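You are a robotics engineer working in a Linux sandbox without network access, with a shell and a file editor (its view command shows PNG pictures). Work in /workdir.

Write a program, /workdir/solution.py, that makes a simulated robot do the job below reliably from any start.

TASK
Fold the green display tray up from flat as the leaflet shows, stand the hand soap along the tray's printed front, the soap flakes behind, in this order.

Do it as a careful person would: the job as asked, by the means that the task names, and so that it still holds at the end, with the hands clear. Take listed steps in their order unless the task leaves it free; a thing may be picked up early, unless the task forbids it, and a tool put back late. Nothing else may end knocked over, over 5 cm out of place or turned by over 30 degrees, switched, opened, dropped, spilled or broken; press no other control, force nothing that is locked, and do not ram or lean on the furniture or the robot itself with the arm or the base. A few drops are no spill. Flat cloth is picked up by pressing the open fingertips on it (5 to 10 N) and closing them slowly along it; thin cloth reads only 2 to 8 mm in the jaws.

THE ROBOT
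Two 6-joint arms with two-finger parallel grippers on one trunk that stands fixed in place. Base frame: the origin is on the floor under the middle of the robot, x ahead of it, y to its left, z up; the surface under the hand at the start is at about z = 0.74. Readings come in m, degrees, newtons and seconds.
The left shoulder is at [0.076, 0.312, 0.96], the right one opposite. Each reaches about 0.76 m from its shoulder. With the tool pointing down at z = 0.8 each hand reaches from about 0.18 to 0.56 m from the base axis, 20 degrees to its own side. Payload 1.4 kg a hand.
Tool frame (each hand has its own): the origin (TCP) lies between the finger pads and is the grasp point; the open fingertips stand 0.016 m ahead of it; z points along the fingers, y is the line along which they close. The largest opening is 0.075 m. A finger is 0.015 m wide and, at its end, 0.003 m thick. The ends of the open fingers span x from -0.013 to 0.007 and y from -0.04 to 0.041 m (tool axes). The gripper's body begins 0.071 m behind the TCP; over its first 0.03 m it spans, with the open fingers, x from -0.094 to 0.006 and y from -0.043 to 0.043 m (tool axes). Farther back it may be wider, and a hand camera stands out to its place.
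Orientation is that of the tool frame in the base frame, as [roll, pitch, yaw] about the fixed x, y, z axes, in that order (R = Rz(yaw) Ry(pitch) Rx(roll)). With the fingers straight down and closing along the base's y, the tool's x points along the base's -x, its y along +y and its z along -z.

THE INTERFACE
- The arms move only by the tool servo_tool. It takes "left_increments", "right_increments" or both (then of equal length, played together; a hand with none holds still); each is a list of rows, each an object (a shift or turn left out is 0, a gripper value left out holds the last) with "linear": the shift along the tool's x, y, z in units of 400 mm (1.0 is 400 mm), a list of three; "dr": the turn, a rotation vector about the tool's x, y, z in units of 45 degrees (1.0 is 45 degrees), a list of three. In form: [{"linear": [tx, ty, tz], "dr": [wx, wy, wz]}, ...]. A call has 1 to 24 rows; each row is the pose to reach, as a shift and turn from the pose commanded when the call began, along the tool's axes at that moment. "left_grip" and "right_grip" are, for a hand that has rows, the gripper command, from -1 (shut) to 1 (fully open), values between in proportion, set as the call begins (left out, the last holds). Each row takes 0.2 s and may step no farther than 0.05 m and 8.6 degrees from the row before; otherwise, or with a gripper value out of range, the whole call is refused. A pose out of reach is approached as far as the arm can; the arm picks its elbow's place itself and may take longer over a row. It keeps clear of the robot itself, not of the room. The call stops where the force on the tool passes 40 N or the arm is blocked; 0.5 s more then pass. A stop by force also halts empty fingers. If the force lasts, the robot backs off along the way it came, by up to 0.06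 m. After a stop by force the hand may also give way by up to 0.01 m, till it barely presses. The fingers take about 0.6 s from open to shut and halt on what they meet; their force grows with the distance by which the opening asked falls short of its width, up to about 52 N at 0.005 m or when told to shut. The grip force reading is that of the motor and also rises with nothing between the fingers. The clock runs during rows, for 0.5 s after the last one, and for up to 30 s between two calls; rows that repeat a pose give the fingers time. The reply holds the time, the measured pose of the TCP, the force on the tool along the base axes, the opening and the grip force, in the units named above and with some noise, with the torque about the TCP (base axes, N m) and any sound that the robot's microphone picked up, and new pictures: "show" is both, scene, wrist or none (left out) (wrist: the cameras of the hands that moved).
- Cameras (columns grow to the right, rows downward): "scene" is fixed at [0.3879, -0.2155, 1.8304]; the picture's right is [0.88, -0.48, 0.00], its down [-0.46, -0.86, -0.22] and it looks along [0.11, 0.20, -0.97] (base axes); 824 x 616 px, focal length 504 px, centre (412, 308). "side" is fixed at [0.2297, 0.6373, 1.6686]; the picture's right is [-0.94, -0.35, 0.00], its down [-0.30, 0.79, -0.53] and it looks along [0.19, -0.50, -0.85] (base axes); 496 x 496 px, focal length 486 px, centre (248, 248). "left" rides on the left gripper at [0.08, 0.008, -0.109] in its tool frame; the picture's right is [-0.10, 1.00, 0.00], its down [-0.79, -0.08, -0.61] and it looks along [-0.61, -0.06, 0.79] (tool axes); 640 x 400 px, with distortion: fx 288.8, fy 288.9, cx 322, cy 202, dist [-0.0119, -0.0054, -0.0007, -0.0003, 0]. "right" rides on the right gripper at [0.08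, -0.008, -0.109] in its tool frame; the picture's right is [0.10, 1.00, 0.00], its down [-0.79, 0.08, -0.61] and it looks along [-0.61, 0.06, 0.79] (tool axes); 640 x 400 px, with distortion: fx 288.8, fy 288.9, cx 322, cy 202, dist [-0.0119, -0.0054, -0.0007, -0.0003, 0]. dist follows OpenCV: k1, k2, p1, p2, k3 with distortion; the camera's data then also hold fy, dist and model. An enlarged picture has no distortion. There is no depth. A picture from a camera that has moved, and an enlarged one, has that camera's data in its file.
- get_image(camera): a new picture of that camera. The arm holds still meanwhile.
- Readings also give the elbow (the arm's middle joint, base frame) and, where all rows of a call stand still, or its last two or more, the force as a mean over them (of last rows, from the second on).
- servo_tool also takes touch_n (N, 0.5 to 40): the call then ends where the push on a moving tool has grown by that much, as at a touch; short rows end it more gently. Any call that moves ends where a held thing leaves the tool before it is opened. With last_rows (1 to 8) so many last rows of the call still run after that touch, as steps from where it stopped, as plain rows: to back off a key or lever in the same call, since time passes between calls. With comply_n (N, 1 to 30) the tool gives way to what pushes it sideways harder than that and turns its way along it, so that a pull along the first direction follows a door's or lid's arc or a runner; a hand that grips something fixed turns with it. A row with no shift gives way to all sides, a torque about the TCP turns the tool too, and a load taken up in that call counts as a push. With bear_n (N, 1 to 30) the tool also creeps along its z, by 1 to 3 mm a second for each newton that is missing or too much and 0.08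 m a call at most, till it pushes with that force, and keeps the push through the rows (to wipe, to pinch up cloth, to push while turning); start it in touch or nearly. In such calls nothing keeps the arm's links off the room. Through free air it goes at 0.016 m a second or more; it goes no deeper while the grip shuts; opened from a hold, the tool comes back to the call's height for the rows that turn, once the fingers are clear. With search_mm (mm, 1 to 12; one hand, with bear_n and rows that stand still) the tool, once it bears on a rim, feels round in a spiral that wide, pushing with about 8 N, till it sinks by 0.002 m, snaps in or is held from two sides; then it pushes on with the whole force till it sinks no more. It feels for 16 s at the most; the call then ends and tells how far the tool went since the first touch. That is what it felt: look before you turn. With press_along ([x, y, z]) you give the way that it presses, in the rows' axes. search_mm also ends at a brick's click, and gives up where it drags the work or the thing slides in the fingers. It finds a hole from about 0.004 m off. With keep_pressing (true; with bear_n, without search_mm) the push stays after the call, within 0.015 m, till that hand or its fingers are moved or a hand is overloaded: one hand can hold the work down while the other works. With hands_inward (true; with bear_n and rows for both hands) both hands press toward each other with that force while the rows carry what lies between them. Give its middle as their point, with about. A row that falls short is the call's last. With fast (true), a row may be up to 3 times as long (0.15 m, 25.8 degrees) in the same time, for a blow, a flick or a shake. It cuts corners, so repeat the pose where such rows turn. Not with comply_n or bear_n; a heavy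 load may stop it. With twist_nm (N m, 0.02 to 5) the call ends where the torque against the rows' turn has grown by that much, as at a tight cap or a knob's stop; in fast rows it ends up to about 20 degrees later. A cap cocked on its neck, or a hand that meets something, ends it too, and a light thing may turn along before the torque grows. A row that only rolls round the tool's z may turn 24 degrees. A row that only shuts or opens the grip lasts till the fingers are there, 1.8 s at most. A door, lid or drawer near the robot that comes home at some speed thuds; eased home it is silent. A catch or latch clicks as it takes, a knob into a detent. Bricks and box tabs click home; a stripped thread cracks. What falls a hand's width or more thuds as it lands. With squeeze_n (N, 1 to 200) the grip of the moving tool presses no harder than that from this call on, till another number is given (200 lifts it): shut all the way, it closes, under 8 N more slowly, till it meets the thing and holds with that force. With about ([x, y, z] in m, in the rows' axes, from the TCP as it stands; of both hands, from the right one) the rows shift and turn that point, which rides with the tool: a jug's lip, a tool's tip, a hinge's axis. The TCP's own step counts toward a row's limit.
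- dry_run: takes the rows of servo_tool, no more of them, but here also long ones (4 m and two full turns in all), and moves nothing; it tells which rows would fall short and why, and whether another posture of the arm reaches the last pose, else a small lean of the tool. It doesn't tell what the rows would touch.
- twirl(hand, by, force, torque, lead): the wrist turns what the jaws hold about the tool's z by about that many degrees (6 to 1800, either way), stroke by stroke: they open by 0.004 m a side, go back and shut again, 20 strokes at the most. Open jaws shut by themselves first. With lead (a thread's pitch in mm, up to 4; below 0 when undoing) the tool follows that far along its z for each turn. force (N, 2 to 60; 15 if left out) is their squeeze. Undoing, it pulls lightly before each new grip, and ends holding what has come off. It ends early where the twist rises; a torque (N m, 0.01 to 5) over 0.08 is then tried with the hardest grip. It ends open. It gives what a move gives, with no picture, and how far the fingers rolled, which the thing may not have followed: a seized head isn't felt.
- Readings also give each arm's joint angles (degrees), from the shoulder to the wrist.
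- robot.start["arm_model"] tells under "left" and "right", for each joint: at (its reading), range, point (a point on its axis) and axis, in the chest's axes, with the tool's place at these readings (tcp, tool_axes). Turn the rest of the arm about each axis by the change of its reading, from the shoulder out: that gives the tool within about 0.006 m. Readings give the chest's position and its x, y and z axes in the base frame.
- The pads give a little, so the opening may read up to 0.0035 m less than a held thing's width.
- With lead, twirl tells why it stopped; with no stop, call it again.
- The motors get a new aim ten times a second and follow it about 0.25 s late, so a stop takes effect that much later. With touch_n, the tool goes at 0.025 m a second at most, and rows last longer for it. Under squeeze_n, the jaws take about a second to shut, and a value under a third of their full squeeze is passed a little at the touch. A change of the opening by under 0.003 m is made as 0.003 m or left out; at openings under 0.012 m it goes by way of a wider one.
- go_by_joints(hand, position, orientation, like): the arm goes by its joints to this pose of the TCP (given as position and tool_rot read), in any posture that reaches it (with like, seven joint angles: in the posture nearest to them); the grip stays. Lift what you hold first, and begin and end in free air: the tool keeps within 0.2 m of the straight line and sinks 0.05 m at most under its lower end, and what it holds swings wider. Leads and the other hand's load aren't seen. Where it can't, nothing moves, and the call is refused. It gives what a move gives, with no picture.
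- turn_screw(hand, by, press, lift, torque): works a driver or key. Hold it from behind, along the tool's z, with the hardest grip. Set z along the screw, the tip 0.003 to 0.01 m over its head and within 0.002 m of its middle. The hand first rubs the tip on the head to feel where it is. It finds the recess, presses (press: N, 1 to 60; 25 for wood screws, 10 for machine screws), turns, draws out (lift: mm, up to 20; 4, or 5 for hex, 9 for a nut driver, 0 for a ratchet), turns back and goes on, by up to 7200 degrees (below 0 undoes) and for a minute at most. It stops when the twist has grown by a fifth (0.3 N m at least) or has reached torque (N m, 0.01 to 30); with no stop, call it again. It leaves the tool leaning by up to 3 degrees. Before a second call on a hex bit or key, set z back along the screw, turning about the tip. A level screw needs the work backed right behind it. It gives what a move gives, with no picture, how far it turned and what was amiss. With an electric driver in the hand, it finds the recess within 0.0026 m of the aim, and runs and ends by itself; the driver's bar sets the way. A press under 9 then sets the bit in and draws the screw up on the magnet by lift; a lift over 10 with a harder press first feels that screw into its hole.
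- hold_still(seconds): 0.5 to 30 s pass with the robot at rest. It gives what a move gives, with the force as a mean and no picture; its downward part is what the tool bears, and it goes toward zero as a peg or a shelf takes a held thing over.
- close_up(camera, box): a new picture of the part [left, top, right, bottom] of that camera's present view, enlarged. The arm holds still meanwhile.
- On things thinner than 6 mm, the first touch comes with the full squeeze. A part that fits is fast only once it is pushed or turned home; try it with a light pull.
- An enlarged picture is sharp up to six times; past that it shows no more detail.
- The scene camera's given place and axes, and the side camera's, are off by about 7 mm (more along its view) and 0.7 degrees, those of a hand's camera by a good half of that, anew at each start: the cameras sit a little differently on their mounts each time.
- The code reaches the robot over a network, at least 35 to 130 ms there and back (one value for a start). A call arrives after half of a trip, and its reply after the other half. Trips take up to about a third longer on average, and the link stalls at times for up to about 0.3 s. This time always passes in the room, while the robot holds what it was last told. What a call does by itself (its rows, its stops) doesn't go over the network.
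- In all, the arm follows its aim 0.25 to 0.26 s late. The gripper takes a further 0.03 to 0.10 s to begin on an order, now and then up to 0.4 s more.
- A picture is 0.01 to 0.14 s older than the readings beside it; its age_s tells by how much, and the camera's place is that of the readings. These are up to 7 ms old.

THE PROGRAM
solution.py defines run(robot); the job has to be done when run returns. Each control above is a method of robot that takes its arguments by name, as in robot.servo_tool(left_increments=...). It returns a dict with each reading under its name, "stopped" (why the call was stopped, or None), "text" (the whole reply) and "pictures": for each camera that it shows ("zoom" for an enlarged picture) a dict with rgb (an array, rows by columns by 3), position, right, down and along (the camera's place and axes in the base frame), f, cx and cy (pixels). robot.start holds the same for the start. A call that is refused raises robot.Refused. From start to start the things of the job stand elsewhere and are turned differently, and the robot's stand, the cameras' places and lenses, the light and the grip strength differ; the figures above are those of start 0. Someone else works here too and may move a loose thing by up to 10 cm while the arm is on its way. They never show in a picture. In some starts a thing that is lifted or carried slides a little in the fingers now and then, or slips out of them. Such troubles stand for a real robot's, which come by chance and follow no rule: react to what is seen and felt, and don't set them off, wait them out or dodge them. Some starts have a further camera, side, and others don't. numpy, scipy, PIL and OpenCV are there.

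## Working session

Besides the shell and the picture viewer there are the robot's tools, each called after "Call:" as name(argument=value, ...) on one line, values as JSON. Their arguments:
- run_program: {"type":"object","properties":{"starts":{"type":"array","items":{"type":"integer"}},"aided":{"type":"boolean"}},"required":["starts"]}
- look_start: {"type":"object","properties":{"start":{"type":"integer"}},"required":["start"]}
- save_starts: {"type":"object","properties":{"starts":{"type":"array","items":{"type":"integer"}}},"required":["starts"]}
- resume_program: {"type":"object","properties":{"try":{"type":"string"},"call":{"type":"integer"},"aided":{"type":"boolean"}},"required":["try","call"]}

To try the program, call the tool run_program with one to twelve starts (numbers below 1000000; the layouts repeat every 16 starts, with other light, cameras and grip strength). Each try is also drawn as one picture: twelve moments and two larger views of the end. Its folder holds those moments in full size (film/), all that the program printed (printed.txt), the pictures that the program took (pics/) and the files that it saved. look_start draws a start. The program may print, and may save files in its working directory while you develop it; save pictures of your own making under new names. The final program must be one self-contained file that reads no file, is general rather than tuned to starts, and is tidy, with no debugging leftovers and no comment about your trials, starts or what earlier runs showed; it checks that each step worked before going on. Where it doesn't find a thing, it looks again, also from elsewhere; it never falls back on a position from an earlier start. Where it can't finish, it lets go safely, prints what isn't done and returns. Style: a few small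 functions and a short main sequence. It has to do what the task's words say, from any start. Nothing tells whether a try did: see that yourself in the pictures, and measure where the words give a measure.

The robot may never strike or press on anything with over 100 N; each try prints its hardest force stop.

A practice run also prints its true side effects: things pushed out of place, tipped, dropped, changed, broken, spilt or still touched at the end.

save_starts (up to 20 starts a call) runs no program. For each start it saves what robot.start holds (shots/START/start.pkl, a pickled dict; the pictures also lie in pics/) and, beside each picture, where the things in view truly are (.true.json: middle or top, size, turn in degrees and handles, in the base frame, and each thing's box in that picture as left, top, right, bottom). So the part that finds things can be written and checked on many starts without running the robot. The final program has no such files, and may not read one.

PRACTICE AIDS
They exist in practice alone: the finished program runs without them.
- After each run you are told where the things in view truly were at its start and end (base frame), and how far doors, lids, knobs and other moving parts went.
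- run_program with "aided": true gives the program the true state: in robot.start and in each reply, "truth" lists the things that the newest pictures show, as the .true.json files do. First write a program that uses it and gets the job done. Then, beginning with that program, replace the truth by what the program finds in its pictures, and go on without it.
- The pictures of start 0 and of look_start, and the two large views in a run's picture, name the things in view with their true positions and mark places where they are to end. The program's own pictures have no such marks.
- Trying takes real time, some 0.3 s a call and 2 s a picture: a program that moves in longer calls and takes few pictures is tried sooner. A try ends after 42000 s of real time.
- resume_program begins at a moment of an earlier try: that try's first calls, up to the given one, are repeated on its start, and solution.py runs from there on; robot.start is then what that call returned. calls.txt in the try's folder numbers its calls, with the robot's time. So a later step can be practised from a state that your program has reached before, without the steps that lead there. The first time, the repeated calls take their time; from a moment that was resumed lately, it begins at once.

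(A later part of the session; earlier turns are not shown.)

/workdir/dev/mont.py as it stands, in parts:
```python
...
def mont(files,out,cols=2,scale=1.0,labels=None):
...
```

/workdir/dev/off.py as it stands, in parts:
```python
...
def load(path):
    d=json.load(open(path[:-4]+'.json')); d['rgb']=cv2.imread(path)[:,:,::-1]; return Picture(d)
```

```bash
cd /workdir && cat src/c_vision.py src/g_boxes.py dev/dbg.py; for i in 8 9 10 11 12; do echo "--- x$i"; cat dev/x$i.py; done; cat dev/mock.py
```

```text
# ---------------------------------------------------------------- pictures

class Picture:
    """A picture with its lens, its camera's given pose and its colours balanced to grey."""

    def __init__(self, data):
        U, _, Vt = np.linalg.svd(np.c_[data['right'], data['down'], data['along']])
        self.T = pose(U @ Vt, data['position'])
        self.f = np.array([data['f'], data.get('fy', data['f'])])
        self.centre = np.array([data['cx'], data['cy']]) - 0.5
        self.dist = np.array(data.get('dist', np.zeros(5)), float)
        rgb = np.asarray(data['rgb'], np.float32)
        few = rgb[::4, ::4].reshape(-1, 3)
        grey = few[(np.ptp(few, axis=1) < 0.3 * few.max(1)) & (few.max(1) > 60)]
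        neutral = np.median(grey, 0) if len(grey) > 100 else np.ones(3, np.float32)
        self.rgb = cv2.GaussianBlur(rgb * (neutral.mean() / neutral), (0, 0), 0.7)
        r, g, b = cv2.split(self.rgb)
        self.tint = g - (r + b) / 2
        self.green = (g - np.maximum(r, b)) / (g + 8)
        self.blocked = np.zeros(g.shape, np.float32)

    def project(self, points):
        """Pixels of points given in the camera's frame."""
        xy = points[..., :2] / np.maximum(points[..., 2:], 0.005)
        x, y = np.clip(xy[..., 0], -2, 2), np.clip(xy[..., 1], -2, 2)
        r2 = np.minimum(x * x + y * y, 2.5)
        k1, k2, p1, p2, k3 = self.dist
        tangential = np.stack([2 * p1 * x * y + p2 * (r2 + 2 * x * x), p1 * (r2 + 2 * y * y) + 2 * p2 * x * y], -1)
        return (xy * (1 + r2 * (k1 + r2 * (k2 + r2 * k3)))[..., None] + tangential) * self.f + self.centre

    def rays(self, pixels):
        """Directions in the camera's frame that the pixels look along."""
        rays = np.c_[(pixels - self.centre) / self.f, np.ones(len(pixels))]
        for _ in range(3):
            rays[:, :2] -= (self.project(rays) - pixels) / self.f
        return rays

    def block(self, points):
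        """Mark the convex hull of these points (camera's frame) as hidden."""
        hull = cv2.convexHull(np.clip(self.project(points), -4000, 4000).astype(np.int32))
        cv2.fillConvexPoly(self.blocked, hull, 1)


def sample(image, pixels, border=0.0):
    pixels = np.atleast_3d(pixels).astype(np.float32)
    return cv2.remap(image, pixels[..., 0], pixels[..., 1], cv2.INTER_LINEAR, borderValue=(border,) * 3)


def find_steps(picture, level, is_in, pixels, normals, reach):
    """How far along each normal `level` steps down from a region where `is_in` holds; NaN where it doesn't."""
    offsets = np.arange(-reach - 3, reach + 3.1, 0.5)
    lines = pixels[:, None] + normals[:, None] * offsets[:, None]
    level, is_in = sample(level, lines), sample(is_in.astype(np.float32), lines)
    hidden = sample(picture.blocked, lines, 1.0) > 0.01
    drop = level[:, 3:-9] + level[:, 4:-8] - level[:, 8:-4] - level[:, 9:-3]
    valid = (is_in[:, :-12] > 0.9) & (np.minimum(is_in[:, 10:-2], is_in[:, 12:]) < 0.1)
    valid &= ~(hidden[:, :-12] | hidden[:, 6:-6] | hidden[:, 12:])
    offsets = offsets[6:-6]
    score = np.where(valid, drop, 0) * (1 - 0.5 * np.abs(offsets) / reach)
    best = np.clip(score.argmax(1), 2, len(offsets) - 3)
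    near = best[:, None] + np.arange(-2, 3)
    weight = np.maximum(np.take_along_axis(drop, near, 1), 1e-6) ** 2
    found = (weight * offsets[near]).sum(1) / weight.sum(1)
    return np.where((score.max(1) > 0) & ~hidden[:, hidden.shape[1] // 2], found, np.nan), hidden[:, hidden.shape[1] // 2]


def fit_edges(measure, start, spread, reaches):
    """Least-squares fit of parameters to edges seen in pictures, coarse to fine.

    measure(x, reach) gives the function from parameters to pixel errors, and the number of edge points
    that should be in view. Returns the parameters, their standard errors and the share of points matched.
    """
    x, step = np.array(start, float), np.diag(spread) * 1e-3
    for reach in reaches:
        errors, expected = measure(x, reach)
        for _ in range(4):
            r = errors(x)
            J = np.stack([errors(x + d) - r for d in step], 1) * 1e3
            scale = max(0.8, reach / 3)
            w = 1 / (1 + (r / scale) ** 2) ** 2 / (1.5 + scale / 4) ** 2
            H = J.T @ (J * w[:, None]) + np.eye(len(x))
            x -= spread * np.linalg.solve(H, J.T @ (w * r) + (x - start) / spread)
    matched = (np.abs(errors(x)) < 1.5).sum()
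    return x, spread * np.sqrt(np.diag(np.linalg.inv(H))), matched / max(expected, 60)


def tray_outline(picture, T, angles):
    """Rim points of the green faces that show against something else, with the tray at T in the camera's frame."""
    poses = {name: T @ P for name, P in panel_poses(angles).items()}
    faces = {name: -np.sign(P[:3, 2] @ P[:3, 3]) * CARD / 2 * Z for name, P in poses.items()}
    owner = np.concatenate([[k] * len(RIMS[name][0]) for k, name in enumerate(PANELS)])
    flat = np.vstack([RIMS[name][0] + faces[name] for name in PANELS])
    points = np.vstack([apply(poses[name], RIMS[name][0] + faces[name]) for name in PANELS])
    outward = np.vstack([RIMS[name][1] @ poses[name][:3, :3].T for name in PANELS])
    tangent = np.vstack([np.cross(Z, RIMS[name][1]) @ poses[name][:3, :3].T for name in PANELS])
    pixels = picture.project(points)
    normals = (picture.project(points + 1e-4 * tangent) - pixels)[:, ::-1] * (1, -1)
    normals /= np.linalg.norm(normals, axis=1, keepdims=True) + 1e-12
    normals *= np.sign(((picture.project(points + 1e-4 * outward) - pixels) * normals).sum(1))[:, None]

    def on_green(pixels):
        rays, hit = picture.rays(pixels), np.zeros(len(pixels), bool)
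        for name, P in poses.items():
            eye, rays_here = inv(P)[:3, 3], rays @ P[:3, :3]
            depth = (faces[name][2] - eye[2]) / (rays_here[:, 2] + 1e-12)
            at = eye[:2] + depth[:, None] * rays_here[:, :2]
            on = inside(PANELS[name][3], at) & (depth > 0)
            for slot in SLOTS if name == 'floor' else ():
                on &= ~inside(slot, at)
            hit |= on
        return hit

    height, width = picture.green.shape
    keep = (points[:, 2] > 0.03) & (pixels > 0).all(1) & (pixels < (width, height)).all(1)
    keep[keep] = (~on_green(pixels[keep] + 1.0 * normals[keep]) & ~on_green(pixels[keep] + 3 * normals[keep])
                  & on_green(pixels[keep] - 3 * normals[keep])) if keep.any() else False
    return owner[keep], flat[keep], pixels[keep], normals[keep]


def fit_tray(picture, model, start, spread, reaches):
    """Fit the blank to a picture; model(x) gives the tray's pose in the camera's frame and its hinge angles."""
    def measure(x, reach):
        owner, flat, pixels, normals = tray_outline(picture, *model(x))
        if not len(owner):
            return lambda x: np.zeros(0), 0
        found, hidden = find_steps(picture, picture.tint, picture.green > 0.11, pixels, normals, reach)
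        ok = np.isfinite(found)
        owner, flat, normals, seen = owner[ok], flat[ok], normals[ok], (pixels + normals * found[:, None])[ok]

        def errors(x):
            T, angles = model(x)
            P = (T @ np.array(list(panel_poses(angles).values())))[owner]
            points = np.einsum('nij,nj->ni', P[:, :3, :3], flat) + P[:, :3, 3]
            return ((picture.project(points) - seen) * normals).sum(1)
        return errors, (~hidden).sum()
    return fit_edges(measure, start, spread, reaches)


# One finger's outline as its camera sees it: tool x, distance beyond the pad, tool z; and points per stretch.
FINGER = np.array([(5, 22.8, -46), (5, 8.3, -11.4), (5, 3.5, 15.7), (5, 0.6, 15.7),
                   (-7.5, 0.9, 16), (-21.1, 0.9, 0), (-33.8, 0.9, -20)]) / 1000
FINGER_POINTS = (14, 12, 3, 3, 6, 10)


def nudged(T, x):
    """A pose shifted by x[:3] and turned in place by x[3:6] degrees."""
    return pose(cv2.Rodrigues(np.radians(x[3:6]))[0] @ T[:3, :3], T[:3, 3] + x[:3])


def fit_mount(picture, mount, width):
    """The camera's true place on the hand, from where the fingers show, and the share of them matched."""
    points, along = [], []
    for s in SIGNS:
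        corners = (FINGER + width / 2 * Y) * (1, s, 1)
        for a, b, n in zip(corners, corners[1:], FINGER_POINTS):
            points += [a + (b - a) * (k + 0.5) / n for k in range(n)]
            along += [s * unit(b - a)] * n
    points, along = np.array(points), np.array(along)
    bright = picture.rgb[..., 1]
    on_fingers = [(0.005, s * (width / 2 + 0.008), z) for s in SIGNS for z in (-0.03, -0.04, -0.05)]
    dark = bright < 1.3 * np.median(sample(bright, picture.project(apply(inv(mount), on_fingers))[:, None])) + 8

    def pixels_at(x, shift=0):
        return picture.project(apply(inv(nudged(mount, x)), points + shift))

    def measure(x, reach):
        pixels = pixels_at(x)
        normals = (pixels_at(x, 1e-4 * along) - pixels)[:, ::-1] * (-1, 1)
        normals /= np.linalg.norm(normals, axis=1, keepdims=True)
        found, _ = find_steps(picture, -bright, dark, pixels, normals, reach)
        seen = pixels + normals * found[:, None]
        return (lambda x: ((pixels_at(x) - seen) * normals).sum(1)[np.isfinite(found)]), len(points)

    x, _, share = fit_edges(measure, np.zeros(6), np.repeat([0.004, 0.4], 3), (30, 20, 10, 5, 3))
    return nudged(mount, x), share


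# ---------------------------------------------------------------- the boxes

SIZES = {'soap': np.array([0.062, 0.052, 0.080]), 'flakes': np.array([0.094, 0.056, 0.125])}
SQUEEZE = 18


class Box:
    """A box's kind and where it is believed to stand: x, y and the yaw of its long side."""

    def __init__(self, kind, place):
        self.kind, self.size, self.place = kind, SIZES[kind], np.array(place, float)

    @property
    def T(self):
        return on_table(*self.place)


def grasps(box):
    """Tool poses in the box's frame that close across its short side, the most upright first."""
    tilts = sorted(itertools.product((0, 10, -10, 20, -20, 30, -30), (0, 15, 30, 45, 60, -15)),
                   key=lambda tilt: 4 * abs(tilt[0]) + abs(tilt[1]))
    for (lean, pitch), turn in itertools.product(tilts, (90, -90)):
        yield astride(pose(rot(Z, turn)), 1, 0, box.size[2] - 0.025, lean, 0, pitch)


def move_box(arm, box, grasp, goal):
    A, B = box.T @ grasp, on_table(*goal) @ grasp
    arm.travel(arm.solve(A @ pose(p=-0.045 * Z), arm.q, 80)[0], grip=OPEN)
    arm.settle(within=0.002)
    arm.glide(A)
    arm.glide(hold=5, grip=0, squeeze_n=SQUEEZE); note('grip', arm.width, arm.force)
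    arm.travel(arm.solve(raised(B, 0.015), arm.q, 80)[0], CLEAR + box.size[2] - 0.03); note('carried', arm.width, arm.force, arm.T[2, 3] - arm.target[2, 3])
    arm.glide(B, pace=(0.004, 6))
    arm.glide(hold=2, grip=OPEN, squeeze_n=200)
    arm.glide(B @ pose(p=-0.04 * Z))
    box.place = np.array(goal, float)


np.set_printoptions(precision=4, suppress=True, linewidth=200)
def note(*a): print(*a)
def tr(r):
    t=r['truth']; return t['things'] if isinstance(t,dict) else t
def truth(robot): return tr(robot.get_image(camera='scene'))
def true_place(t):
    x=[x for x in t if x['name']=='green display tray'][0]
    return [*x['centre'][:2],(x['yaw']+180)%180-90]
def angles(t,tag=''):
    s=[]; head=''
    for x in t:
        if 'now' in x:
            n=''.join(w[0] for w in x['name'].split()[3:]).upper()
            if abs(x["now"])>=2: s.append(n+'=%.0f'%x['now'])
        elif x['name']=='green display tray': head=str(x['centre'][:2])+' %s'%(x['yaw'])+(' tilt %s'%x['tilt'] if x['tilt'] else '')
    print(tag,head,' '.join(sorted(s)))
def boot(robot):
    arms={h:Arm(robot,h) for h in HANDS}
    for h,a in arms.items():
        a.get_in_step()
        a.swing(a.solve(pose(DOWN,[0.33,0.3*a.side,0.97]),a.q,100)[0])
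        a.mount,sh=fit_mount(Picture(robot.get_image(camera=h)['pictures'][h]),a.mount,a.width); print('mount',a.mount[:3,3],sh)
    return arms
def go(a,T,**k):
    q,e=a.solve(T,a.q,200)
    if e>1e-3: print('IK',e)
    return a.swing(q,**k)
import pickle,os
class Counted:
    def __init__(s,robot,n=0): s.__dict__.update(r=robot,n=n,start=robot.start,Refused=robot.Refused)
    def __getattr__(s,name):
        f=getattr(s.r,name)
        def call(**k):
            s.n+=1; return f(**k)
        return call
def checkpoint(robot,tag,arms,tray):
    st=dict(n=robot.n,arms={h:{k:v for k,v in a.__dict__.items() if k not in('robot','reply')} for h,a in arms.items()},tray=tray.__dict__)
    pickle.dump(st,open(tag+'.pkl','wb')); print('CHECKPOINT',tag,robot.n)
def restore(robot,path):
    st=pickle.load(open('/workdir/runs/'+path+'.pkl','rb')); robot=Counted(robot,st['n']); arms={}
    for h,d in st['arms'].items():
        a=arms[h]=Arm.__new__(Arm); a.__dict__.update(d); a.robot=robot
    tray=Tray.__new__(Tray); tray.__dict__.update(st['tray'])
    return robot,arms,tray
def flapname(n,front):
    """front: the sign of the front wall in my frame; seen from the front, left is +y when front=-1"""
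    w=n.split()[3:]; s={'front':front,'back':-front}; e={'left':-front,'right':front}
    if w[0] in s: return ('wall',s[w[0]])
    if w[-1]=='ear': return ('ear',s[w[1]],e[w[0]])
    return ({'outer':'outer','wall':'top','inner':'inner'}[w[1]],e[w[0]])
def cheat(robot,tray,tag='',cams=('scene',)):
    t=[x for c in cams for x in tr(robot.get_image(camera=c))]
    t=list({x['name']:x for x in t}.values())
    for x in t:
        if x['name']=='green display tray':
            y=x['yaw']+90; front=-1 if abs(wrap(y-tray.place[2]))<90 else 1
            tray.place=np.array([*x['centre'][:2],tray.place[2]+wrap(y-tray.place[2],180)]); tray.front=front
    for x in t:
        if 'now' in x: tray.angles[flapname(x['name'],tray.front)]=x['now']
    angles(t,tag)
def calibrate(robot,arms,tray):
    for h,a in arms.items():
        c=a.side
        for R,p in ((DOWN,(0,0.08*c,0.2)),(np.c_[c*Y,c*X,-Z],(0.05,0.05*c,0.12)),(np.c_[c*Y,c*X,-Z],(-0.05,0.1*c,0.1)),(DOWN,(0.03,0.12*c,0.1))):
            go(a,tray.T@pose(R,p)); tray.look(a,moved=0.0001)
        a.glide(raised(a.target,0.1)); home(a)
def home(a): trav(a,pose(DOWN,[0.30,0.33*a.side,0.97]))
def trav(a,T,height=0.19,**k):
    q,e=a.solve(T,a.q,200)
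    if e>1e-3: print('IK',e,q.round(0))
    return a.travel(q,height,**k)
def shower(robot,a,H,way,tray):
    def show(tag):
        T=inv(H)@a.T; p=apply(T,[0,way*a.width/2,0.016]); q=apply(T,[0,-way*a.width/2,0.016])
        cheat(robot,tray,'  %s out %.0f,%.0f in %.0f,%.0f phi %.1f pitch %.1f w %.1f g %.1f F%s'%(tag,p[0]*1000,p[2]*1000,q[0]*1000,q[2]*1000,np.degrees(np.arcsin(T[0,2])),np.degrees(np.arcsin(T[1,2])),a.width*1000,a.reply[a.name+'_gripper_force'],a.force.round(0)))
    return show
def true_boxes(robot):
    return [Box('soap' if 'hand' in x['name'] else 'flakes',[*x['centre'][:2],x['yaw']]) for x in truth(robot) if x['name'].endswith('box')]
def shift(a,box,goal):
    for g in grasps(box):
        for flip in (0,180):
            G=[goal[0],goal[1],goal[2]+flip]
            if all(a.solve(T@g@pose(p=-d*Z),a.q,80,margin=3)[1]<1e-3 for T in (box.T,on_table(*G)) for d in (0,0.045)): return move_box(a,box,g,G)
    print('no grasp')
def shower2(robot,a,tray,cams=('scene',)):
    def show(tag):
        T=inv(tray.T)@a.T; p=[apply(T,[0,s*a.width/2,0.016])*1000 for s in (1,-1)]
        snd=[l for l in a.reply['text'].split('\n') if 'sound' in l.lower() or 'click' in l.lower() or 'hear' in l.lower()]
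        cheat(robot,tray,'  %s %s %s w %.1f F%s %s'%(tag,p[0].round(0),p[1].round(0),a.width*1000,a.force.round(0),snd or ''),cams)
    return show
--- x8
def run(robot):
    robot,arms,tray=restore(robot,'038_start9/drag')
    a=arms['right']; c=a.side
    for s in (-1,1):
        way=c*s; name=('wall',s)
        def hinge(T=None,u=0.06): return (tray.T if T is None else T)@pose(np.c_[s*X,s*Y,Z],(s*HALF_WIDTH,u*c,CARD))
        for k in range(8):
            th=tray.angles[name]
            if th>62: break
            H=hinge(); show=shower(robot,a,H,way,tray)
            top=most_lean(a,lambda l: astride(H,way,-0.016,0,l,-0.03),45)
            out=most_lean(a,lambda l: astride(H,way,0.065,0.03,l,0.025),-20)
            print('top',top,'out',out)
            if th-out<40:
                trav(a,astride(H,way,0.02,0.06),0.09 if k==0 else 0,grip=OPEN); stroke(a,H,way,WALL,min(top,16+2*th))
            else:
                out=max(out,min(0,th-55)); grip_wall(a,H,way,th,out,show)
                r=apply(inv(H)@a.T,TIP*Z)[2]/cosd(out)
                H=hinge(on_table(0.37,0.0,-28)); show=shower(robot,a,H,way,tray)
                roll_wall(a,H,way,r,out,50,show); let_go(a)
            cheat(robot,tray,'',('scene',a.name))
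    home(a); cheat(robot,tray,'',('scene','side')); checkpoint(robot,'walls',arms,tray)
--- x9
def run(robot):
    robot,arms,tray=restore(robot,'039_start9/walls')
    B=true_boxes(robot); near=lambda x,y: min(B,key=lambda b:np.hypot(b.place[0]-x,b.place[1]-y))
    L,R=arms['left'],arms['right']
    shift(L,near(0.3,0.45),(0.27,0.58,20)); shift(L,near(0.436,0.37),(0.40,0.56,20)); home(L)
    shift(R,near(0.42,-0.27),(0.30,-0.55,-30)); shift(R,near(0.526,-0.17),(0.44,-0.47,-30))
    a=R; s=1; way=-1; H=tray.T@pose(np.c_[s*X,s*Y,Z],(s*HALF_WIDTH,-0.06,CARD))
    trav(a,astride(H,way,0.02,0.09,-15))
    grip_wall(a,H,way,74,-15)
    H=on_table(0.38,0,0)@pose(np.c_[s*X,s*Y,Z],(s*HALF_WIDTH,-0.06,CARD))
    a.glide(astride(H,way,0.004,0.028,-8),push=-2*Z); let_go(a)
    home(a); cheat(robot,tray,'',('scene','side')); checkpoint(robot,'clear',arms,tray)
    print([(b.kind,b.place) for b in true_boxes(robot)])
--- x10
def run(robot):
    robot,arms,tray=restore(robot,'040_start9/clear')
    L,R=arms['left'],arms['right']
    a,b,e=R,L,-1
    for s,across in ((-1,0.008),(1,-0.035)):
        hold_floor(b,tray,e,0.055,across,0.19 if s<0 else 0); flatten_wall(a,tray,s,e,shower2(robot,a,tray,('scene','side',a.name))); unpin(b,0.02)
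    checkpoint(robot,'flat',arms,tray)
    for a,b,e in ((R,L,-1),(L,R,1)):
        hold_floor(b,tray,e,0.045,height=0.19 if e>0 else 0)
        for s in (-1,1):
            sh=shower2(robot,a,tray,('scene','side',a.name))
            fold_ear(a,tray,s,e,lambda t: sh(t) if t in('pinched','free') else None)
        home(a); unpin(b,0.07); home(b)
    cheat(robot,tray,'',('scene','side')); checkpoint(robot,'ears',arms,tray)
--- x11
def run(robot):
    robot,arms,tray=restore(robot,'043_start9/ears')
    L,R=arms['left'],arms['right']
    for a,b,e in ((R,L,-1),):
        hold_floor(b,tray,e,0.01)
        H=tray.T@pose(np.c_[e*Y,-e*X,Z],(-0.003,e*TOP_HINGE,CARD)); show=shower2(robot,a,tray,('scene','side',a.name))
        trav(a,astride(H,e,0.02,0.06),grip=OPEN)
        for top in (27,27,27): stroke(a,H,e,FLAP_END-TOP_HINGE,top,show); show('rest')
        checkpoint(robot,'stroked',arms,tray)
        fold_end(a,tray,e,show)
        home(a); unpin(b,0.07); home(b)
    cheat(robot,tray,'',('scene','side')); checkpoint(robot,'end',arms,tray)
--- x12
def run(robot):
    robot,arms,tray=restore(robot,'039_start9/walls')
    a=arms['right']; c=a.side
    for s in (-1,1):
        H=tray.T@pose(np.c_[s*X,s*Y,Z],(s*HALF_WIDTH,0.06*c,CARD))
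        if s<0: trav(a,astride(H,c*s,0.02,0.12,20))
        flatten_wall(a,H,c*s,tray.angles['wall',s],shower(robot,a,H,c*s,tray)); cheat(robot,tray,'rest',('scene','side'))
    home(a); cheat(robot,tray,'',('scene','side')); checkpoint(robot,'flat',arms,tray)
# runs solution.py's run() against a kinematic stand-in, to catch errors and unreachable poses
import sys,os
os.chdir('/tmp')
G={}; exec(open('/workdir/solution.py').read(),G); np=G['np']
def play(self,steps,hold=1,grip=None,**o):
    for q,p in steps: self.command(q,p)
    self.reading=self.aim
    if grip is not None: self.width=max(grip,0.002)
    return True
G['Arm'].play=play
G['cheat']=lambda robot,tray,tag='',cams=():print(tag) if '-v' in sys.argv else None
G['checkpoint']=lambda *a:None
old=G['restore']
def restore(robot,path):
    r=old(robot,path)
    for a in r[1].values(): a.reply={'text':'','stopped':None,a.name+'_gripper_force':0}
    return r
G['restore']=restore
class R: start={}; Refused=Exception
G['run'](R()); print('mock ok')
```

View /workdir/start0/pics/000_scene.png

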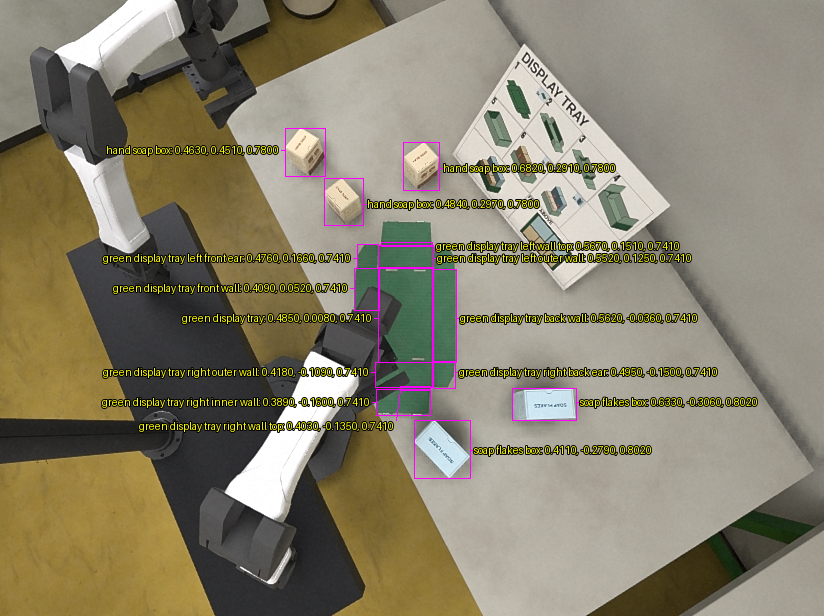

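```bash
cd /workdir && ls v | head -100; ls runs | tail -20; ls runs/045_start9 runs/045_start9/pics | head -80
```

```text
a.png
b.png
top16.png
028_start9
029_start9
030_start9
031_start9
032_start9
033_start9
034_start9
035_start9
036_start9
037_start9
038_start9
039_start9
040_start9
041_start9
042_start9
043_start9
044_start9
045_start9
046_start9
047_start9
runs/045_start9:
calls.txt
end.pkl
film
film.png
pics
printed.txt
solution.py
stroked.pkl

runs/045_start9/pics:
361_side.json
361_side.png
374_scene.json
374_scene.png
375_side.json
375_side.png
376_right.json
376_right.png
378_scene.json
378_scene.png
379_side.json
379_side.png
380_right.json
380_right.png
383_scene.json
383_scene.png
384_side.json
384_side.png
385_right.json
385_right.png
391_scene.json
391_scene.png
392_side.json
392_side.png
393_right.json
393_right.png
395_scene.json
395_scene.png
396_side.json
396_side.png
397_right.json
397_right.png
400_scene.json
400_scene.png
401_side.json
401_side.png
402_right.json
402_right.png
407_scene.json
407_scene.png
408_side.json
408_side.png
409_right.json
409_right.png
411_scene.json
411_scene.png
412_side.json
412_side.png
413_right.json
413_right.png
416_scene.json
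416_scene.png
417_side.json
417_side.png
418_right.json
418_right.png
423_scene.json
423_scene.png
424_side.json
424_side.png
425_right.json
425_right.png
427_scene.json
427_scene.png
428_side.json
428_side.png
429_right.json
429_right.png
432_scene.json
```

```bash
cd /workdir && cat runs/045_start9/printed.txt | tail -30; cat dev/mont.py; cat dev/sim2.py; ls pics | head -40; python3 -c "
import json
d=json.load(open('shots/0/pics/000_scene.true.json')) if False else None
"; ls shots/0 shots/0/pics
```

```text
  sq [  -6. -152.   -2.] [  -6. -219.   -4.] w 67.8 F[-2. -3. 19.]  [0.372, -0.002] -92.0 BW=68 FW=65 LBE=88 LFE=91 RBE=89 RFE=90
  top [  -7. -159.   -2.] [  -7. -209.   24.] w 56.0 F[-3. -3. 16.]  [0.372, -0.002] -92.0 BW=68 FW=65 LBE=88 LFE=91 RBE=92 RFE=90 RIW=18 RWT=15
  rest [  -1. -152.   18.] [  -1. -227.   16.] w 74.9 F[-0. -1. -3.]  [0.372, -0.002] -92.0 BW=68 FW=65 LBE=88 LFE=91 RBE=89 RFE=90 RIW=3
  sq [  -6. -154.   -2.] [  -6. -219.   -4.] w 65.9 F[-2. -2. 20.]  [0.372, -0.002] -92.0 BW=68 FW=65 LBE=88 LFE=91 RBE=89 RFE=90 RIW=3
  top [  -7. -159.   -1.] [  -7. -208.   24.] w 55.0 F[-2. -2. 17.]  [0.372, -0.002] -92.0 BW=68 FW=65 LBE=88 LFE=91 RBE=92 RFE=90 RIW=25 RWT=14
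  rest [  -5. -151.   17.] [  -5. -226.   14.] w 74.9 F[-1.  1. -2.]  [0.372, -0.002] -92.0 BW=68 FW=65 LBE=88 LFE=91 RBE=89 RFE=90 RIW=8
  sq [  -6. -152.   -2.] [  -6. -219.   -4.] w 66.6 F[-0. -2. 18.]  [0.372, -0.002] -92.0 BW=68 FW=65 LBE=88 LFE=91 RBE=89 RFE=90 RIW=8
  top [  -7. -160.   -1.] [  -6. -207.   24.] w 53.4 F[-2. -3. 16.]  [0.372, -0.002] -92.0 BW=68 FW=65 LBE=88 LFE=91 RBE=91 RFE=90 RIW=30 RWT=13
  rest [  -3. -152.   15.] [  -4. -227.   13.] w 74.9 F[ 0.  1. -3.]  [0.372, -0.002] -92.0 BW=68 FW=65 LBE=88 LFE=91 RBE=89 RFE=90 RIW=10
CHECKPOINT stroked 368
  under [ -12. -215.   -2.] [ -12. -215.   -2.] w 0.0 F[  2. -11.  -3.]  [0.372, -0.002] -92.0 BW=68 FW=65 LBE=88 LFE=91 RBE=89 RFE=90 RIW=10
  up [ -14. -117.   86.] [ -14. -117.   86.] w 0.0 F[ 2. -2. -3.]  [0.372, -0.002] -92.0 BW=68 FW=65 LBE=88 LFE=91 RBE=89 RFE=90 RIW=19 ROW=75 RWT=10
  over [-15. -72.  67.] [ -15. -114.   49.] w 45.4 F[-6. -2.  5.]  [0.372, -0.002] -92.0 BW=68 FW=65 LBE=88 LFE=91 RBE=117 RFE=112 RIW=31 ROW=99 RWT=28
  down [-16. -70.  57.] [ -16. -114.   46.] w 45.4 F[-5. -6. 11.]  [0.372, -0.002] -92.0 BW=67 FW=65 LBE=88 LFE=91 RBE=120 RFE=113 RIW=65 ROW=100 RWT=16
  lower [-16. -71.  54.] [ -15. -105.   51.] w 34.6 F[-4. -3. 19.]  [0.372, -0.002] -92.0 BW=66 FW=66 LBE=88 LFE=91 RBE=117 RFE=112 RIW=73 ROW=100 RWT=13
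  low [-15. -73.  53.] [-15. -99.  51.] w 25.9 F[-1. -1. 23.]  [0.372, -0.002] -92.0 BW=66 FW=66 LBE=88 LFE=91 RBE=116 RFE=112 RIW=78 ROW=99 RWT=10
  pinched [-13. -92.  56.] [-13. -92.  56.] w 0.0 F[ 3.  1. 18.]  [0.372, -0.002] -92.0 BW=65 FW=66 LBE=88 LFE=91 RBE=120 RFE=118 RIW=55 ROW=101 RWT=23
stop right None ["ow 1 (row 1: the arm can't take that pose from this posture; short by 0.0 m and 5.0 degrees)"]
  open [-15. -81.  60.] [ -15. -111.   59.] w 29.8 F[ 0. -1.  2.]  [0.372, -0.002] -92.0 BW=65 FW=65 LBE=88 LFE=91 RBE=125 RFE=125 RIW=51 ROW=102 RWT=19
  free [-11. -90.  89.] [ -11. -120.   87.] w 30.1 F[ 1.  0. -4.]  [0.372, -0.002] -92.0 BW=65 FW=65 LBE=88 LFE=91 RBE=89 RFE=90 RIW=44 ROW=80 RWT=12
 [0.372, -0.002] -92.0 BW=65 FW=65 LBE=88 LFE=91 RBE=89 RFE=90 RIW=40 ROW=58 RWT=11
CHECKPOINT end 413
import sys,cv2,numpy as np
def mont(files,out,cols=2,scale=1.0,labels=None):
    ims=[cv2.imread(f) if isinstance(f,str) else f for f in files]
    ims=[cv2.resize(i,None,fx=scale,fy=scale,interpolation=cv2.INTER_AREA if scale<1 else cv2.INTER_CUBIC) for i in ims]
    h=max(i.shape[0] for i in ims); w=max(i.shape[1] for i in ims)
    rows=(len(ims)+cols-1)//cols
    M=np.zeros((rows*h,cols*w,3),np.uint8)
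    for k,i in enumerate(ims):
        r,c=divmod(k,cols); M[r*h:r*h+i.shape[0],c*w:c*w+i.shape[1]]=i
        t=labels[k] if labels else (files[k].split('/')[-1] if isinstance(files[k],str) else str(k))
        cv2.putText(M,t,(c*w+4,r*h+16),0,0.5,(0,0,255),2)
    cv2.imwrite(out,M)
if __name__=='__main__':
    mont(sys.argv[4:],sys.argv[1],int(sys.argv[2]),float(sys.argv[3]))
# quasi-static 2D model of an end flap pushed by two fingers (mm, degrees); x outward from the outer hinge, z up from it
import numpy as np, cv2
from scipy.optimize import minimize
Ls=np.array([52.9,6.8,50.3]); K=np.array([5.6,5.3,5.3])  # N mm/deg
S=[np.linspace(0,l,int(l/0.7)+1)[1:] for l in Ls]
def pts(th):
    a=np.radians(np.cumsum(th)); p=np.zeros(2); out=[]
    for k in range(3):
        d=np.array([np.cos(a[k]),np.sin(a[k])]); out.append(p+S[k][:,None]*d); p=p+Ls[k]*d
    return np.vstack(out)
def frame(h):
    x,z,lean,w=h; l=np.radians(lean)
    return np.array([x,z]),np.array([np.cos(l),np.sin(l)]),np.array([-np.sin(l),np.cos(l)]),w
def local(P,h,side):
    o,ex,ez,w=frame(h); d=P-o   # o: inner fingertip's pad corner
    y=d@ex; z=d@ez
    return (np.c_[-y,z] if side==0 else np.c_[y-w,z])
nb=np.array([np.cos(np.radians(17.6)),-np.sin(np.radians(17.6))])
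def sd(Q):
    a=-Q[:,0]; b=-Q[:,1]; c=(Q-[3.5,0])@nb
    d=np.maximum(np.maximum(a,b),c)
    m=(a>0)&(b>0); d=np.where(m,np.hypot(a,b),d)
    m=(Q[:,0]>3.5)&((Q-[3.5,0])@[-nb[1],nb[0]]<0); d=np.where(m,np.hypot(Q[:,0]-3.5,Q[:,1]),d)
    return d-1.5
def run(path,mu=0.6,rest=(0,7,7),err=(0,0),n=25,draw=None,verbose=True):
    th=np.array(rest,float); mx=(th+5)/0.55; KP=6.
    H=[np.array(a)+(np.array(b)-a)*s for a,b in zip(path,path[1:]) for s in np.linspace(0,1,n+1)[1:]]
    hp=np.array(path[0],float)+[*err,0,0]; N=[0,0]; log=[]
    for i,h in enumerate(H):
        h=h+[*err,0,0]; Qp=[local(pts(th),hp,s) for s in (0,1)]
        for it in range(2):
            def E(t):
                P=pts(t); r=np.maximum(0,0.55*mx-5); t0=np.minimum(t,mx); ex=np.maximum(t-mx,0)
                e=(0.5*K*(t0-r)**2+K*((mx-r)*ex+0.225*ex**2)).sum()*np.pi/180
                for s in (0,1):
                    Q=local(P,h,s); e+=0.5*KP*(np.minimum(sd(Q),0)**2).sum()
                    e+=mu*(N[s]*np.sqrt(((Q-Qp[s])**2).sum(1)+0.0025)).sum()
                e+=0.5*KP*(np.minimum(P[:,1]-np.where(P[:,0]<0,1.5,0),0)[[len(S[0])-1,-1]]**2).sum()
                e+=2*(np.maximum(t-[100,120,120],0)**2).sum()*0.2+0.5*((t-th)**2).sum()*0.02
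                return e
            t=minimize(E,th if it==0 else t,method='BFGS',options=dict(gtol=1e-3)).x
            N=[0.5*N[s]+0.5*KP*np.maximum(-sd(local(pts(t),h,s)),0) for s in (0,1)]
        th=t; mx=np.maximum(mx,th); hp=h
        log.append((h,th.copy(),N[0].sum(),N[1].sum()))
        if verbose and (i+1)%n==0: print(h.round(0),th.round(0),'N %.1f %.1f'%(N[0].sum(),N[1].sum()))
    if draw:
        ims=[]
        for h,t,_,_ in log[n-1::n]:
            im=np.full((260,320,3),255,np.uint8); px=lambda P:(np.array(P)*[1.5,-1.5]+[110,240]).astype(np.int32)
            cv2.polylines(im,[px(np.vstack([[-70,0],[0,0],pts(t)]))],0,(0,140,0),4)
            o,ex,ez,w=frame(h)
            for sg,y0 in ((-1,0),(1,w)):
                cv2.fillPoly(im,[px([o+ex*(y0+sg*a)+ez*b for a,b in ((0,0),(3.5,0),(26,70),(0,70))])],(60,60,60))
            ims.append(im)
        while len(ims)%5: ims.append(ims[0]*0+255)
        cv2.imwrite(draw,np.vstack([np.hstack(ims[k:k+5]) for k in range(0,len(ims),5)]))
    return log
if __name__=='__main__':
    path=[(120,1,-45,0),(92,1,-45,0),(72,30,-45,0),(45,58,-40,0),(15,66,-35,0),(5,64,-35,45),(-20,58,-20,45),(-30,42,-10,42),(-25,25,0,34),(-18,14,0,22),(-8.5,14,0,10)]
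    for mu in (0.3,0.8): print(mu); run(path,mu,draw='/workdir/v/a.png' if mu==0.8 else '/workdir/v/b.png')
shots/0:
pics
start.pkl

shots/0/pics:
000_left.json
000_left.png
000_left.true.json
000_right.json
000_right.png
000_right.true.json
000_scene.json
000_scene.png
000_scene.true.json
000_side.json
000_side.png
000_side.true.json
```

```bash
cd /workdir && ls runs/045_start9/pics/*side.png | tail -12 | tr '\n' ' '; python3 - <<'E'
import cv2,glob,sys
sys.path.insert(0,'dev')
from mont import mont
fs=sorted(glob.glob('runs/045_start9/pics/*_right.png'))[-9:]
mont(fs,'v/a.png',3,0.8)
E
python3 -c "
import json
d=json.load(open('/workdir/shots/0/pics/000_scene.true.json'))
for x in (d['things'] if isinstance(d,dict) else d): print(x)
"
```

```text
runs/045_start9/pics/412_side.png runs/045_start9/pics/417_side.png runs/045_start9/pics/424_side.png runs/045_start9/pics/428_side.png runs/045_start9/pics/433_side.png runs/045_start9/pics/437_side.png runs/045_start9/pics/441_side.png runs/045_start9/pics/445_side.png runs/045_start9/pics/449_side.png runs/045_start9/pics/453_side.png runs/045_start9/pics/457_side.png runs/045_start9/pics/463_side.png {'name': 'green display tray', 'centre': [0.485, 0.008, 0.741], 'size': [0.216, 0.123, 0.003], 'yaw': -120.0, 'tilt': 0, 'foot_top_z': [0.74, 0.743], 'box': [378, 267, 433, 362]}
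{'name': 'hand soap box', 'centre': [0.682, 0.291, 0.78], 'size': [0.062, 0.052, 0.08], 'yaw': 11.0, 'tilt': 0, 'foot_top_z': [0.74, 0.82], 'box': [403, 142, 439, 190]}
{'name': 'hand soap box', 'centre': [0.484, 0.297, 0.78], 'size': [0.062, 0.052, 0.08], 'yaw': -78.0, 'tilt': 0, 'foot_top_z': [0.74, 0.82], 'box': [324, 178, 363, 225]}
{'name': 'hand soap box', 'centre': [0.463, 0.451, 0.78], 'size': [0.062, 0.052, 0.08], 'yaw': 28.0, 'tilt': 0, 'foot_top_z': [0.74, 0.82], 'box': [285, 128, 325, 176]}
{'name': 'soap flakes box', 'centre': [0.411, -0.279, 0.802], 'size': [0.094, 0.056, 0.125], 'yaw': 106.0, 'tilt': 0, 'foot_top_z': [0.74, 0.865], 'box': [414, 420, 470, 478]}
{'name': 'soap flakes box', 'centre': [0.633, -0.306, 0.802], 'size': [0.094, 0.056, 0.125], 'yaw': 153.0, 'tilt': 0, 'foot_top_z': [0.74, 0.865], 'box': [512, 388, 576, 420]}
{'name': 'green display tray right front ear', 'centre': [0.344, -0.063, 0.741], 'handles': [[0.337, -0.085, 0.741]], 'moves': 'turns', 'axis': [-0.87, 0.5, 0.0], 'pivot': [0.356, -0.039, 0.741], 'now': 0.0, 'shut_open': [90.0, 0.0]}
{'name': 'green display tray right wall top', 'centre': [0.403, -0.135, 0.741], 'moves': 'turns', 'axis': [-0.87, 0.5, 0.0], 'pivot': [0.405, -0.132, 0.741], 'now': 0.0, 'shut_open': [90.0, 0.0], 'box': [400, 386, 430, 390]}
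{'name': 'green display tray right inner wall', 'centre': [0.389, -0.16, 0.741], 'handles': [[0.38, -0.176, 0.741]], 'moves': 'turns', 'axis': [-0.87, 0.5, 0.0], 'pivot': [0.402, -0.138, 0.741], 'now': 0.0, 'shut_open': [90.0, 0.0], 'box': [376, 389, 430, 415]}
{'name': 'green display tray right outer wall', 'centre': [0.418, -0.109, 0.741], 'moves': 'turns', 'axis': [-0.87, 0.5, 0.0], 'pivot': [0.432, -0.086, 0.741], 'now': 0.0, 'shut_open': [90.0, 0.0], 'box': [375, 362, 432, 387]}
{'name': 'green display tray front wall', 'centre': [0.409, 0.052, 0.741], 'moves': 'turns', 'axis': [0.5, 0.87, 0.0], 'pivot': [0.432, 0.039, 0.741], 'now': 0.0, 'shut_open': [90.0, 0.0], 'box': [354, 268, 379, 310]}
{'name': 'green display tray right back ear', 'centre': [0.495, -0.15, 0.741], 'handles': [[0.481, -0.167, 0.741]], 'moves': 'turns', 'axis': [-0.87, 0.5, 0.0], 'pivot': [0.51, -0.127, 0.741], 'now': 0.0, 'shut_open': [90.0, 0.0], 'box': [433, 361, 455, 388]}
{'name': 'green display tray back wall', 'centre': [0.562, -0.036, 0.741], 'moves': 'turns', 'axis': [-0.5, -0.87, 0.0], 'pivot': [0.539, -0.022, 0.741], 'now': 0.0, 'shut_open': [90.0, 0.0], 'box': [432, 269, 456, 362]}
{'name': 'green display tray left front ear', 'centre': [0.476, 0.166, 0.741], 'handles': [[0.49, 0.183, 0.741]], 'moves': 'turns', 'axis': [0.87, -0.5, 0.0], 'pivot': [0.46, 0.143, 0.741], 'now': 0.0, 'shut_open': [90.0, 0.0], 'box': [357, 244, 378, 268]}
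{'name': 'green display tray left outer wall', 'centre': [0.552, 0.125, 0.741], 'moves': 'turns', 'axis': [0.87, -0.5, 0.0], 'pivot': [0.539, 0.102, 0.741], 'now': 0.0, 'shut_open': [90.0, 0.0], 'box': [378, 245, 433, 268]}
{'name': 'green display tray left wall top', 'centre': [0.567, 0.151, 0.741], 'moves': 'turns', 'axis': [0.87, -0.5, 0.0], 'pivot': [0.565, 0.148, 0.741], 'now': 0.0, 'shut_open': [90.0, 0.0], 'box': [381, 242, 432, 246]}
```

View /workdir/v/a.png

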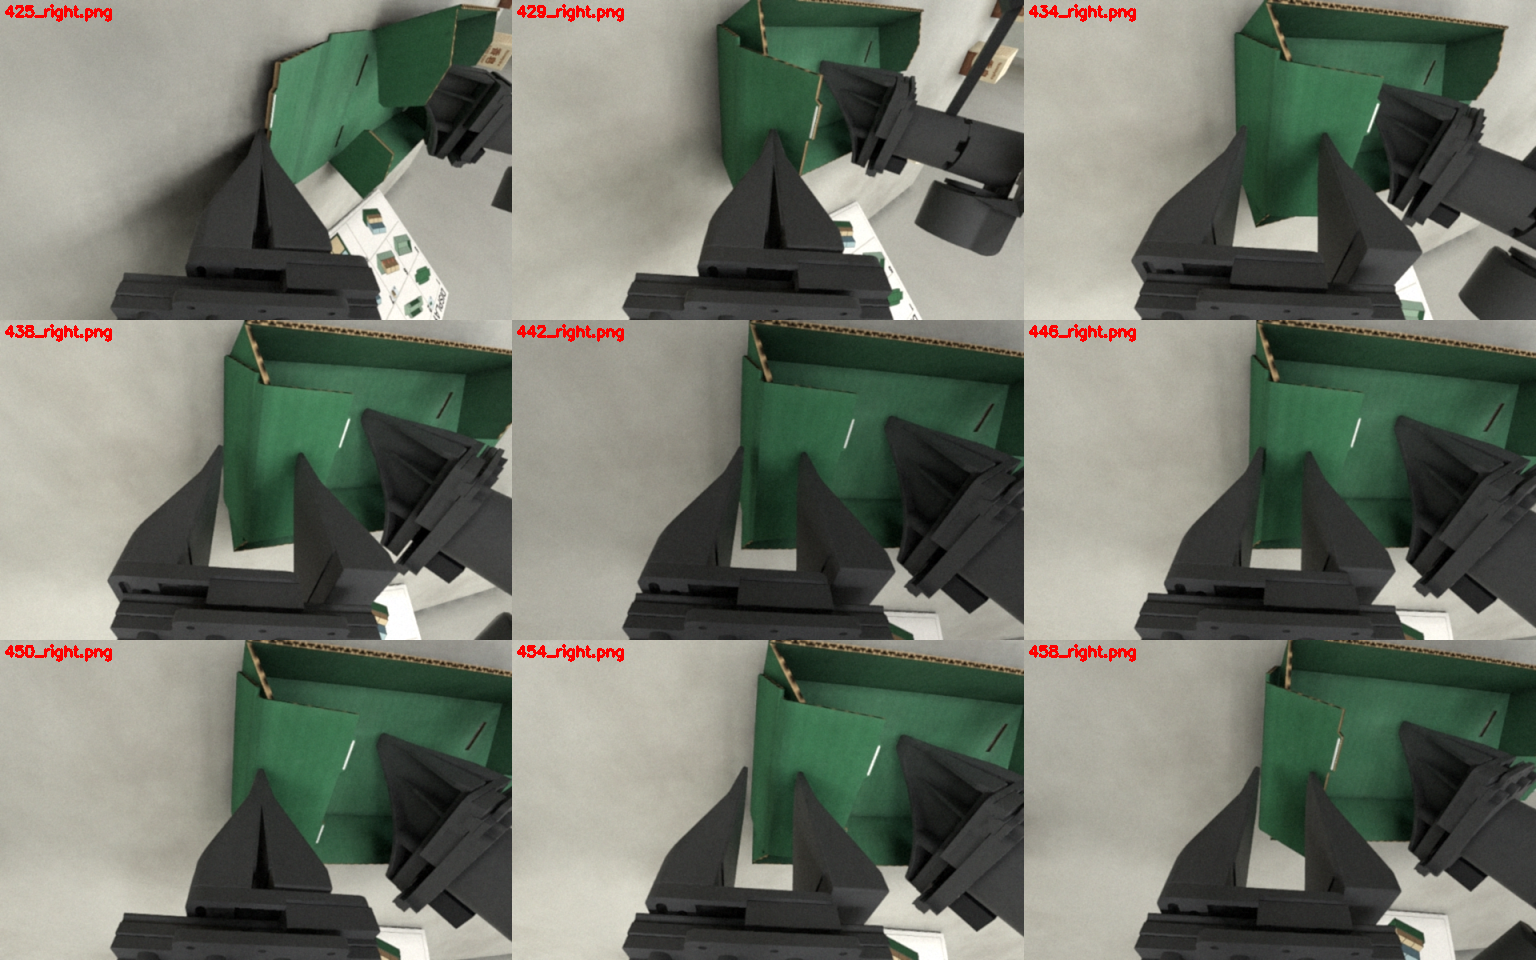

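```bash
cd /workdir && cat runs/046_start9/printed.txt | head -40; cat runs/039_start9/printed.txt | tail -32; python3 - <<'E'
import cv2,glob,sys
sys.path.insert(0,'dev')
from mont import mont
fs=sorted(glob.glob('runs/046_start9/pics/*_right.png'))[:6]
mont(fs,'v/a.png',3,0.8)
E
```

```text
  120 [-27. -70.  30.] [ 24. -71.  33.] w 50.6 F[-12.  -2.   4.]  [0.374, -0.003] -91.0 BW=66 FW=135
  150 [-28. -69.  23.] [ 22. -71.  23.] w 50.2 F[-8. -1. 20.]  [0.374, -0.003] -91.0 BW=66 FW=145 LFE=-21 RFE=-21
  flat [-30. -69.  10.] [ 19. -71.   9.] w 49.6 F[ 3.  1. 26.]  [0.374, -0.003] -91.0 BW=66 FW=161 LFE=-76 RFE=-76
  free [-76. -66.  81.] [-26. -69.  82.] w 49.9 F[ 0. -0. -3.]  [0.374, -0.003] -91.0 BW=65 FW=88 LFE=-37 RFE=-37
  120 [-47. -83.  32.] [  4. -82.  26.] w 50.6 F[8. 1. 4.]  [0.359, -0.007] -100.0 BW=137 FW=87 LBE=-5 LFE=-37 RBE=-5 RFE=-37
  150 [-23. -84.  23.] [ 26. -76.  19.] w 49.9 F[ 4.  2. 20.]  [0.359, -0.007] -100.0 BW=145 FW=87 LBE=-22 LFE=-37 RBE=-22 RFE=-37
  flat [  9. -78.  -1.] [ 60. -71.   2.] w 51.5 F[-1. -0. 23.]  [0.359, -0.007] -100.0 BW=112 FW=87 LBE=-11 LFE=-37 RBE=-11 RFE=-37
  free [ 51. -54.  81.] [101. -46.  81.] w 49.9 F[-0. -0. -3.]  [0.34, -0.009] -110.0 BW=75 FW=87 LBE=-11 LFE=-37 RBE=-11 RFE=-37
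CHECKPOINT flat 248
stop right None ["ow 16 (row 16: the arm would meet the robot's body; short by 0.024 m and 3.0 degrees)"]
stop right None ["ow 1 (row 1: the arm would meet the robot's body; short by 0.015 m and 1.0 degrees)"]
stop right None ["ow 1 (row 1: the arm would meet the robot's body; short by 0.013 m and 1.0 degrees)"]
stop right None ["ow 1 (row 1: the arm would meet the robot's body; short by 0.012 m and 1.0 degrees)"]
stop right None ["ow 1 (row 1: the arm would meet the robot's body; short by 0.02 m and 1.0 degrees)"]
  pinched [-103. -135.  100.] [ -88. -134.  101.] w 15.0 F[3. 1. 2.]  [0.34, -0.009] -110.0 BW=75 FW=87 LBE=-11 LFE=-37 RFE=-37
  free [-62. -68.  83.] [  6. -68.  83.] w 68.2 F[-0.  1. -4.]  [0.34, -0.009] -110.0 BW=75 FW=88 LBE=-11 LFE=-37 RBE=-11 RFE=-32
  pinched [ 60. -75.  24.] [ 70. -75.  24.] w 10.2 F[ 5. -1.  0.]  [0.34, -0.009] -110.0 BW=81 FW=88 LBE=-11 LFE=-37 RBE=172
  free [  1. -72.  79.] [ 68. -73.  80.] w 67.8 F[-0. -0. -3.]  [0.339, -0.009] -111.0 BW=81 FW=88 LBE=-11 LFE=-37 RBE=89 RFE=-32
stop right None ["ow 6 (row 6: the arm would meet the robot's body; short by 0.007 m and 1.0 degrees)"]
  pinched [-60.  72.  25.] [-64.  72.  25.] w 4.2 F[-4.  1.  0.]  [0.339, -0.009] -111.0 BW=81 FW=90 LBE=-11 LFE=-28 RBE=89 RFE=-32
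  free [ 7. 72. 76.] [-62.  72.  76.] w 68.2 F[ 1. -1. -4.]  [0.339, -0.009] -111.0 BW=81 FW=88 LBE=-11 LFE=-28 RBE=89 RFE=-32
  pinched [64. 75. 19.] [56. 75. 19.] w 7.4 F[ 6.  0. -0.]  [0.339, -0.009] -110.0 BW=87 FW=88 LBE=172 LFE=-28 RBE=89 RFE=-32
  free [63. 74. 75.] [-6. 75. 75.] w 68.5 F[ 1.  1. -3.]  [0.338, -0.009] -109.0 BW=87 FW=88 LBE=90 LFE=-28 RBE=89 RFE=-32
 [0.335, -0.013] -109.0 LBE=90 LFE=-28 RBE=86 RFE=-32
CHECKPOINT ears 320
top 36.0 out -18.0
 [0.36, 0.008] -86.0 FW=5
top 36.0 out -18.0
 [0.363, 0.009] -85.0 FW=13
top 36.0 out -20.0
 [0.371, 0.011] -85.0 FW=24
top 31.5 out -20.0
  under out 43,-1 in 15,9 phi -19.8 pitch -0.1 w 29.4 g 0.0 F[-2. -1.  3.] [0.371, 0.011] -85.0 FW=24
  sq out 6,26 in 4,27 phi -26.1 pitch -0.3 w 2.2 g 50.0 F[-1. -0. 11.] [0.382, 0.017] -86.0 FW=63 ROW=0
  up out 6,28 in 4,29 phi -21.8 pitch -0.3 w 2.2 g 50.4 F[-0.  1. -1.] [0.378, 0.014] -85.0 FW=68
  carried out 6,29 in 4,29 phi -21.3 pitch -0.4 w 2.2 g 49.4 F[-1. -5.  3.] [0.383, -0.004] -118.0 tilt 1 BW=1 FW=67 ROW=0
  roll out -32,14 in -33,13 phi 47.5 pitch 0.4 w 2.2 g 50.5 F[-7. -3. 11.] [0.383, -0.005] -119.0 BW=1 FW=138 LFE=-3 RFE=-3
  back out 11,28 in 8,29 phi -14.5 pitch -0.2 w 2.2 g 49.9 F[1. 0. 6.] [0.374, -0.001] -119.0 BW=1 FW=76 LFE=-1 RFE=-1
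 [0.374, -0.001] -119.0 BW=1 FW=73 LFE=-1 RFE=-1
top 45.0 out -20.0
 [0.373, 0.0] -119.0 BW=5 FW=72 RFE=-1
top 45.0 out -20.0
 [0.368, 0.004] -119.0 BW=14 FW=72 RFE=-1
top 45.0 out -20.0
 [0.364, 0.008] -120.0 BW=19 FW=72 RFE=-1
top 45.0 out -20.0
 [0.361, 0.011] -121.0 BW=29 FW=72 RFE=-1
top 45.0 out -20.0
  under out 40,3 in 13,13 phi -20.0 pitch 0.3 w 28.8 g 0.0 F[ 0. -1.  3.] [0.361, 0.011] -121.0 BW=29 FW=72 RFE=-1
  sq out 11,26 in 9,27 phi -24.2 pitch 0.5 w 2.2 g 49.6 F[-1. -1.  9.] [0.358, 0.015] -122.0 BW=63 FW=72 RFE=-1
  up out 8,29 in 6,30 phi -22.3 pitch 0.8 w 2.2 g 50.0 F[8. 1. 3.] [0.358, 0.015] -122.0 BW=66 FW=72 RFE=-1
  carried out 5,29 in 3,30 phi -21.7 pitch 0.6 w 2.2 g 49.9 F[-10.  -4.   3.] [0.365, 0.008] -120.0 BW=67 FW=72 RFE=-1
  roll out -30,21 in -32,19 phi 49.4 pitch 0.6 w 1.9 g 49.5 F[-2.  1. 15.] [0.373, 0.001] -118.0 BW=139 FW=72 LBE=-5 LFE=-1 RBE=-5 RFE=-1
  back out 17,32 in 15,32 phi -13.3 pitch 0.2 w 1.9 g 50.2 F[-6. -4.  6.] [0.379, -0.004] -119.0 BW=76 FW=72 LBE=-1 LFE=-1 RBE=-1 RFE=-1
 [0.379, -0.004] -119.0 BW=74 FW=72 LBE=-1 LFE=-1 RBE=-1 RFE=-1
 [0.379, -0.004] -119.0 FW=72 LFE=-1 RBE=-1 RFE=-1
CHECKPOINT walls 143
```

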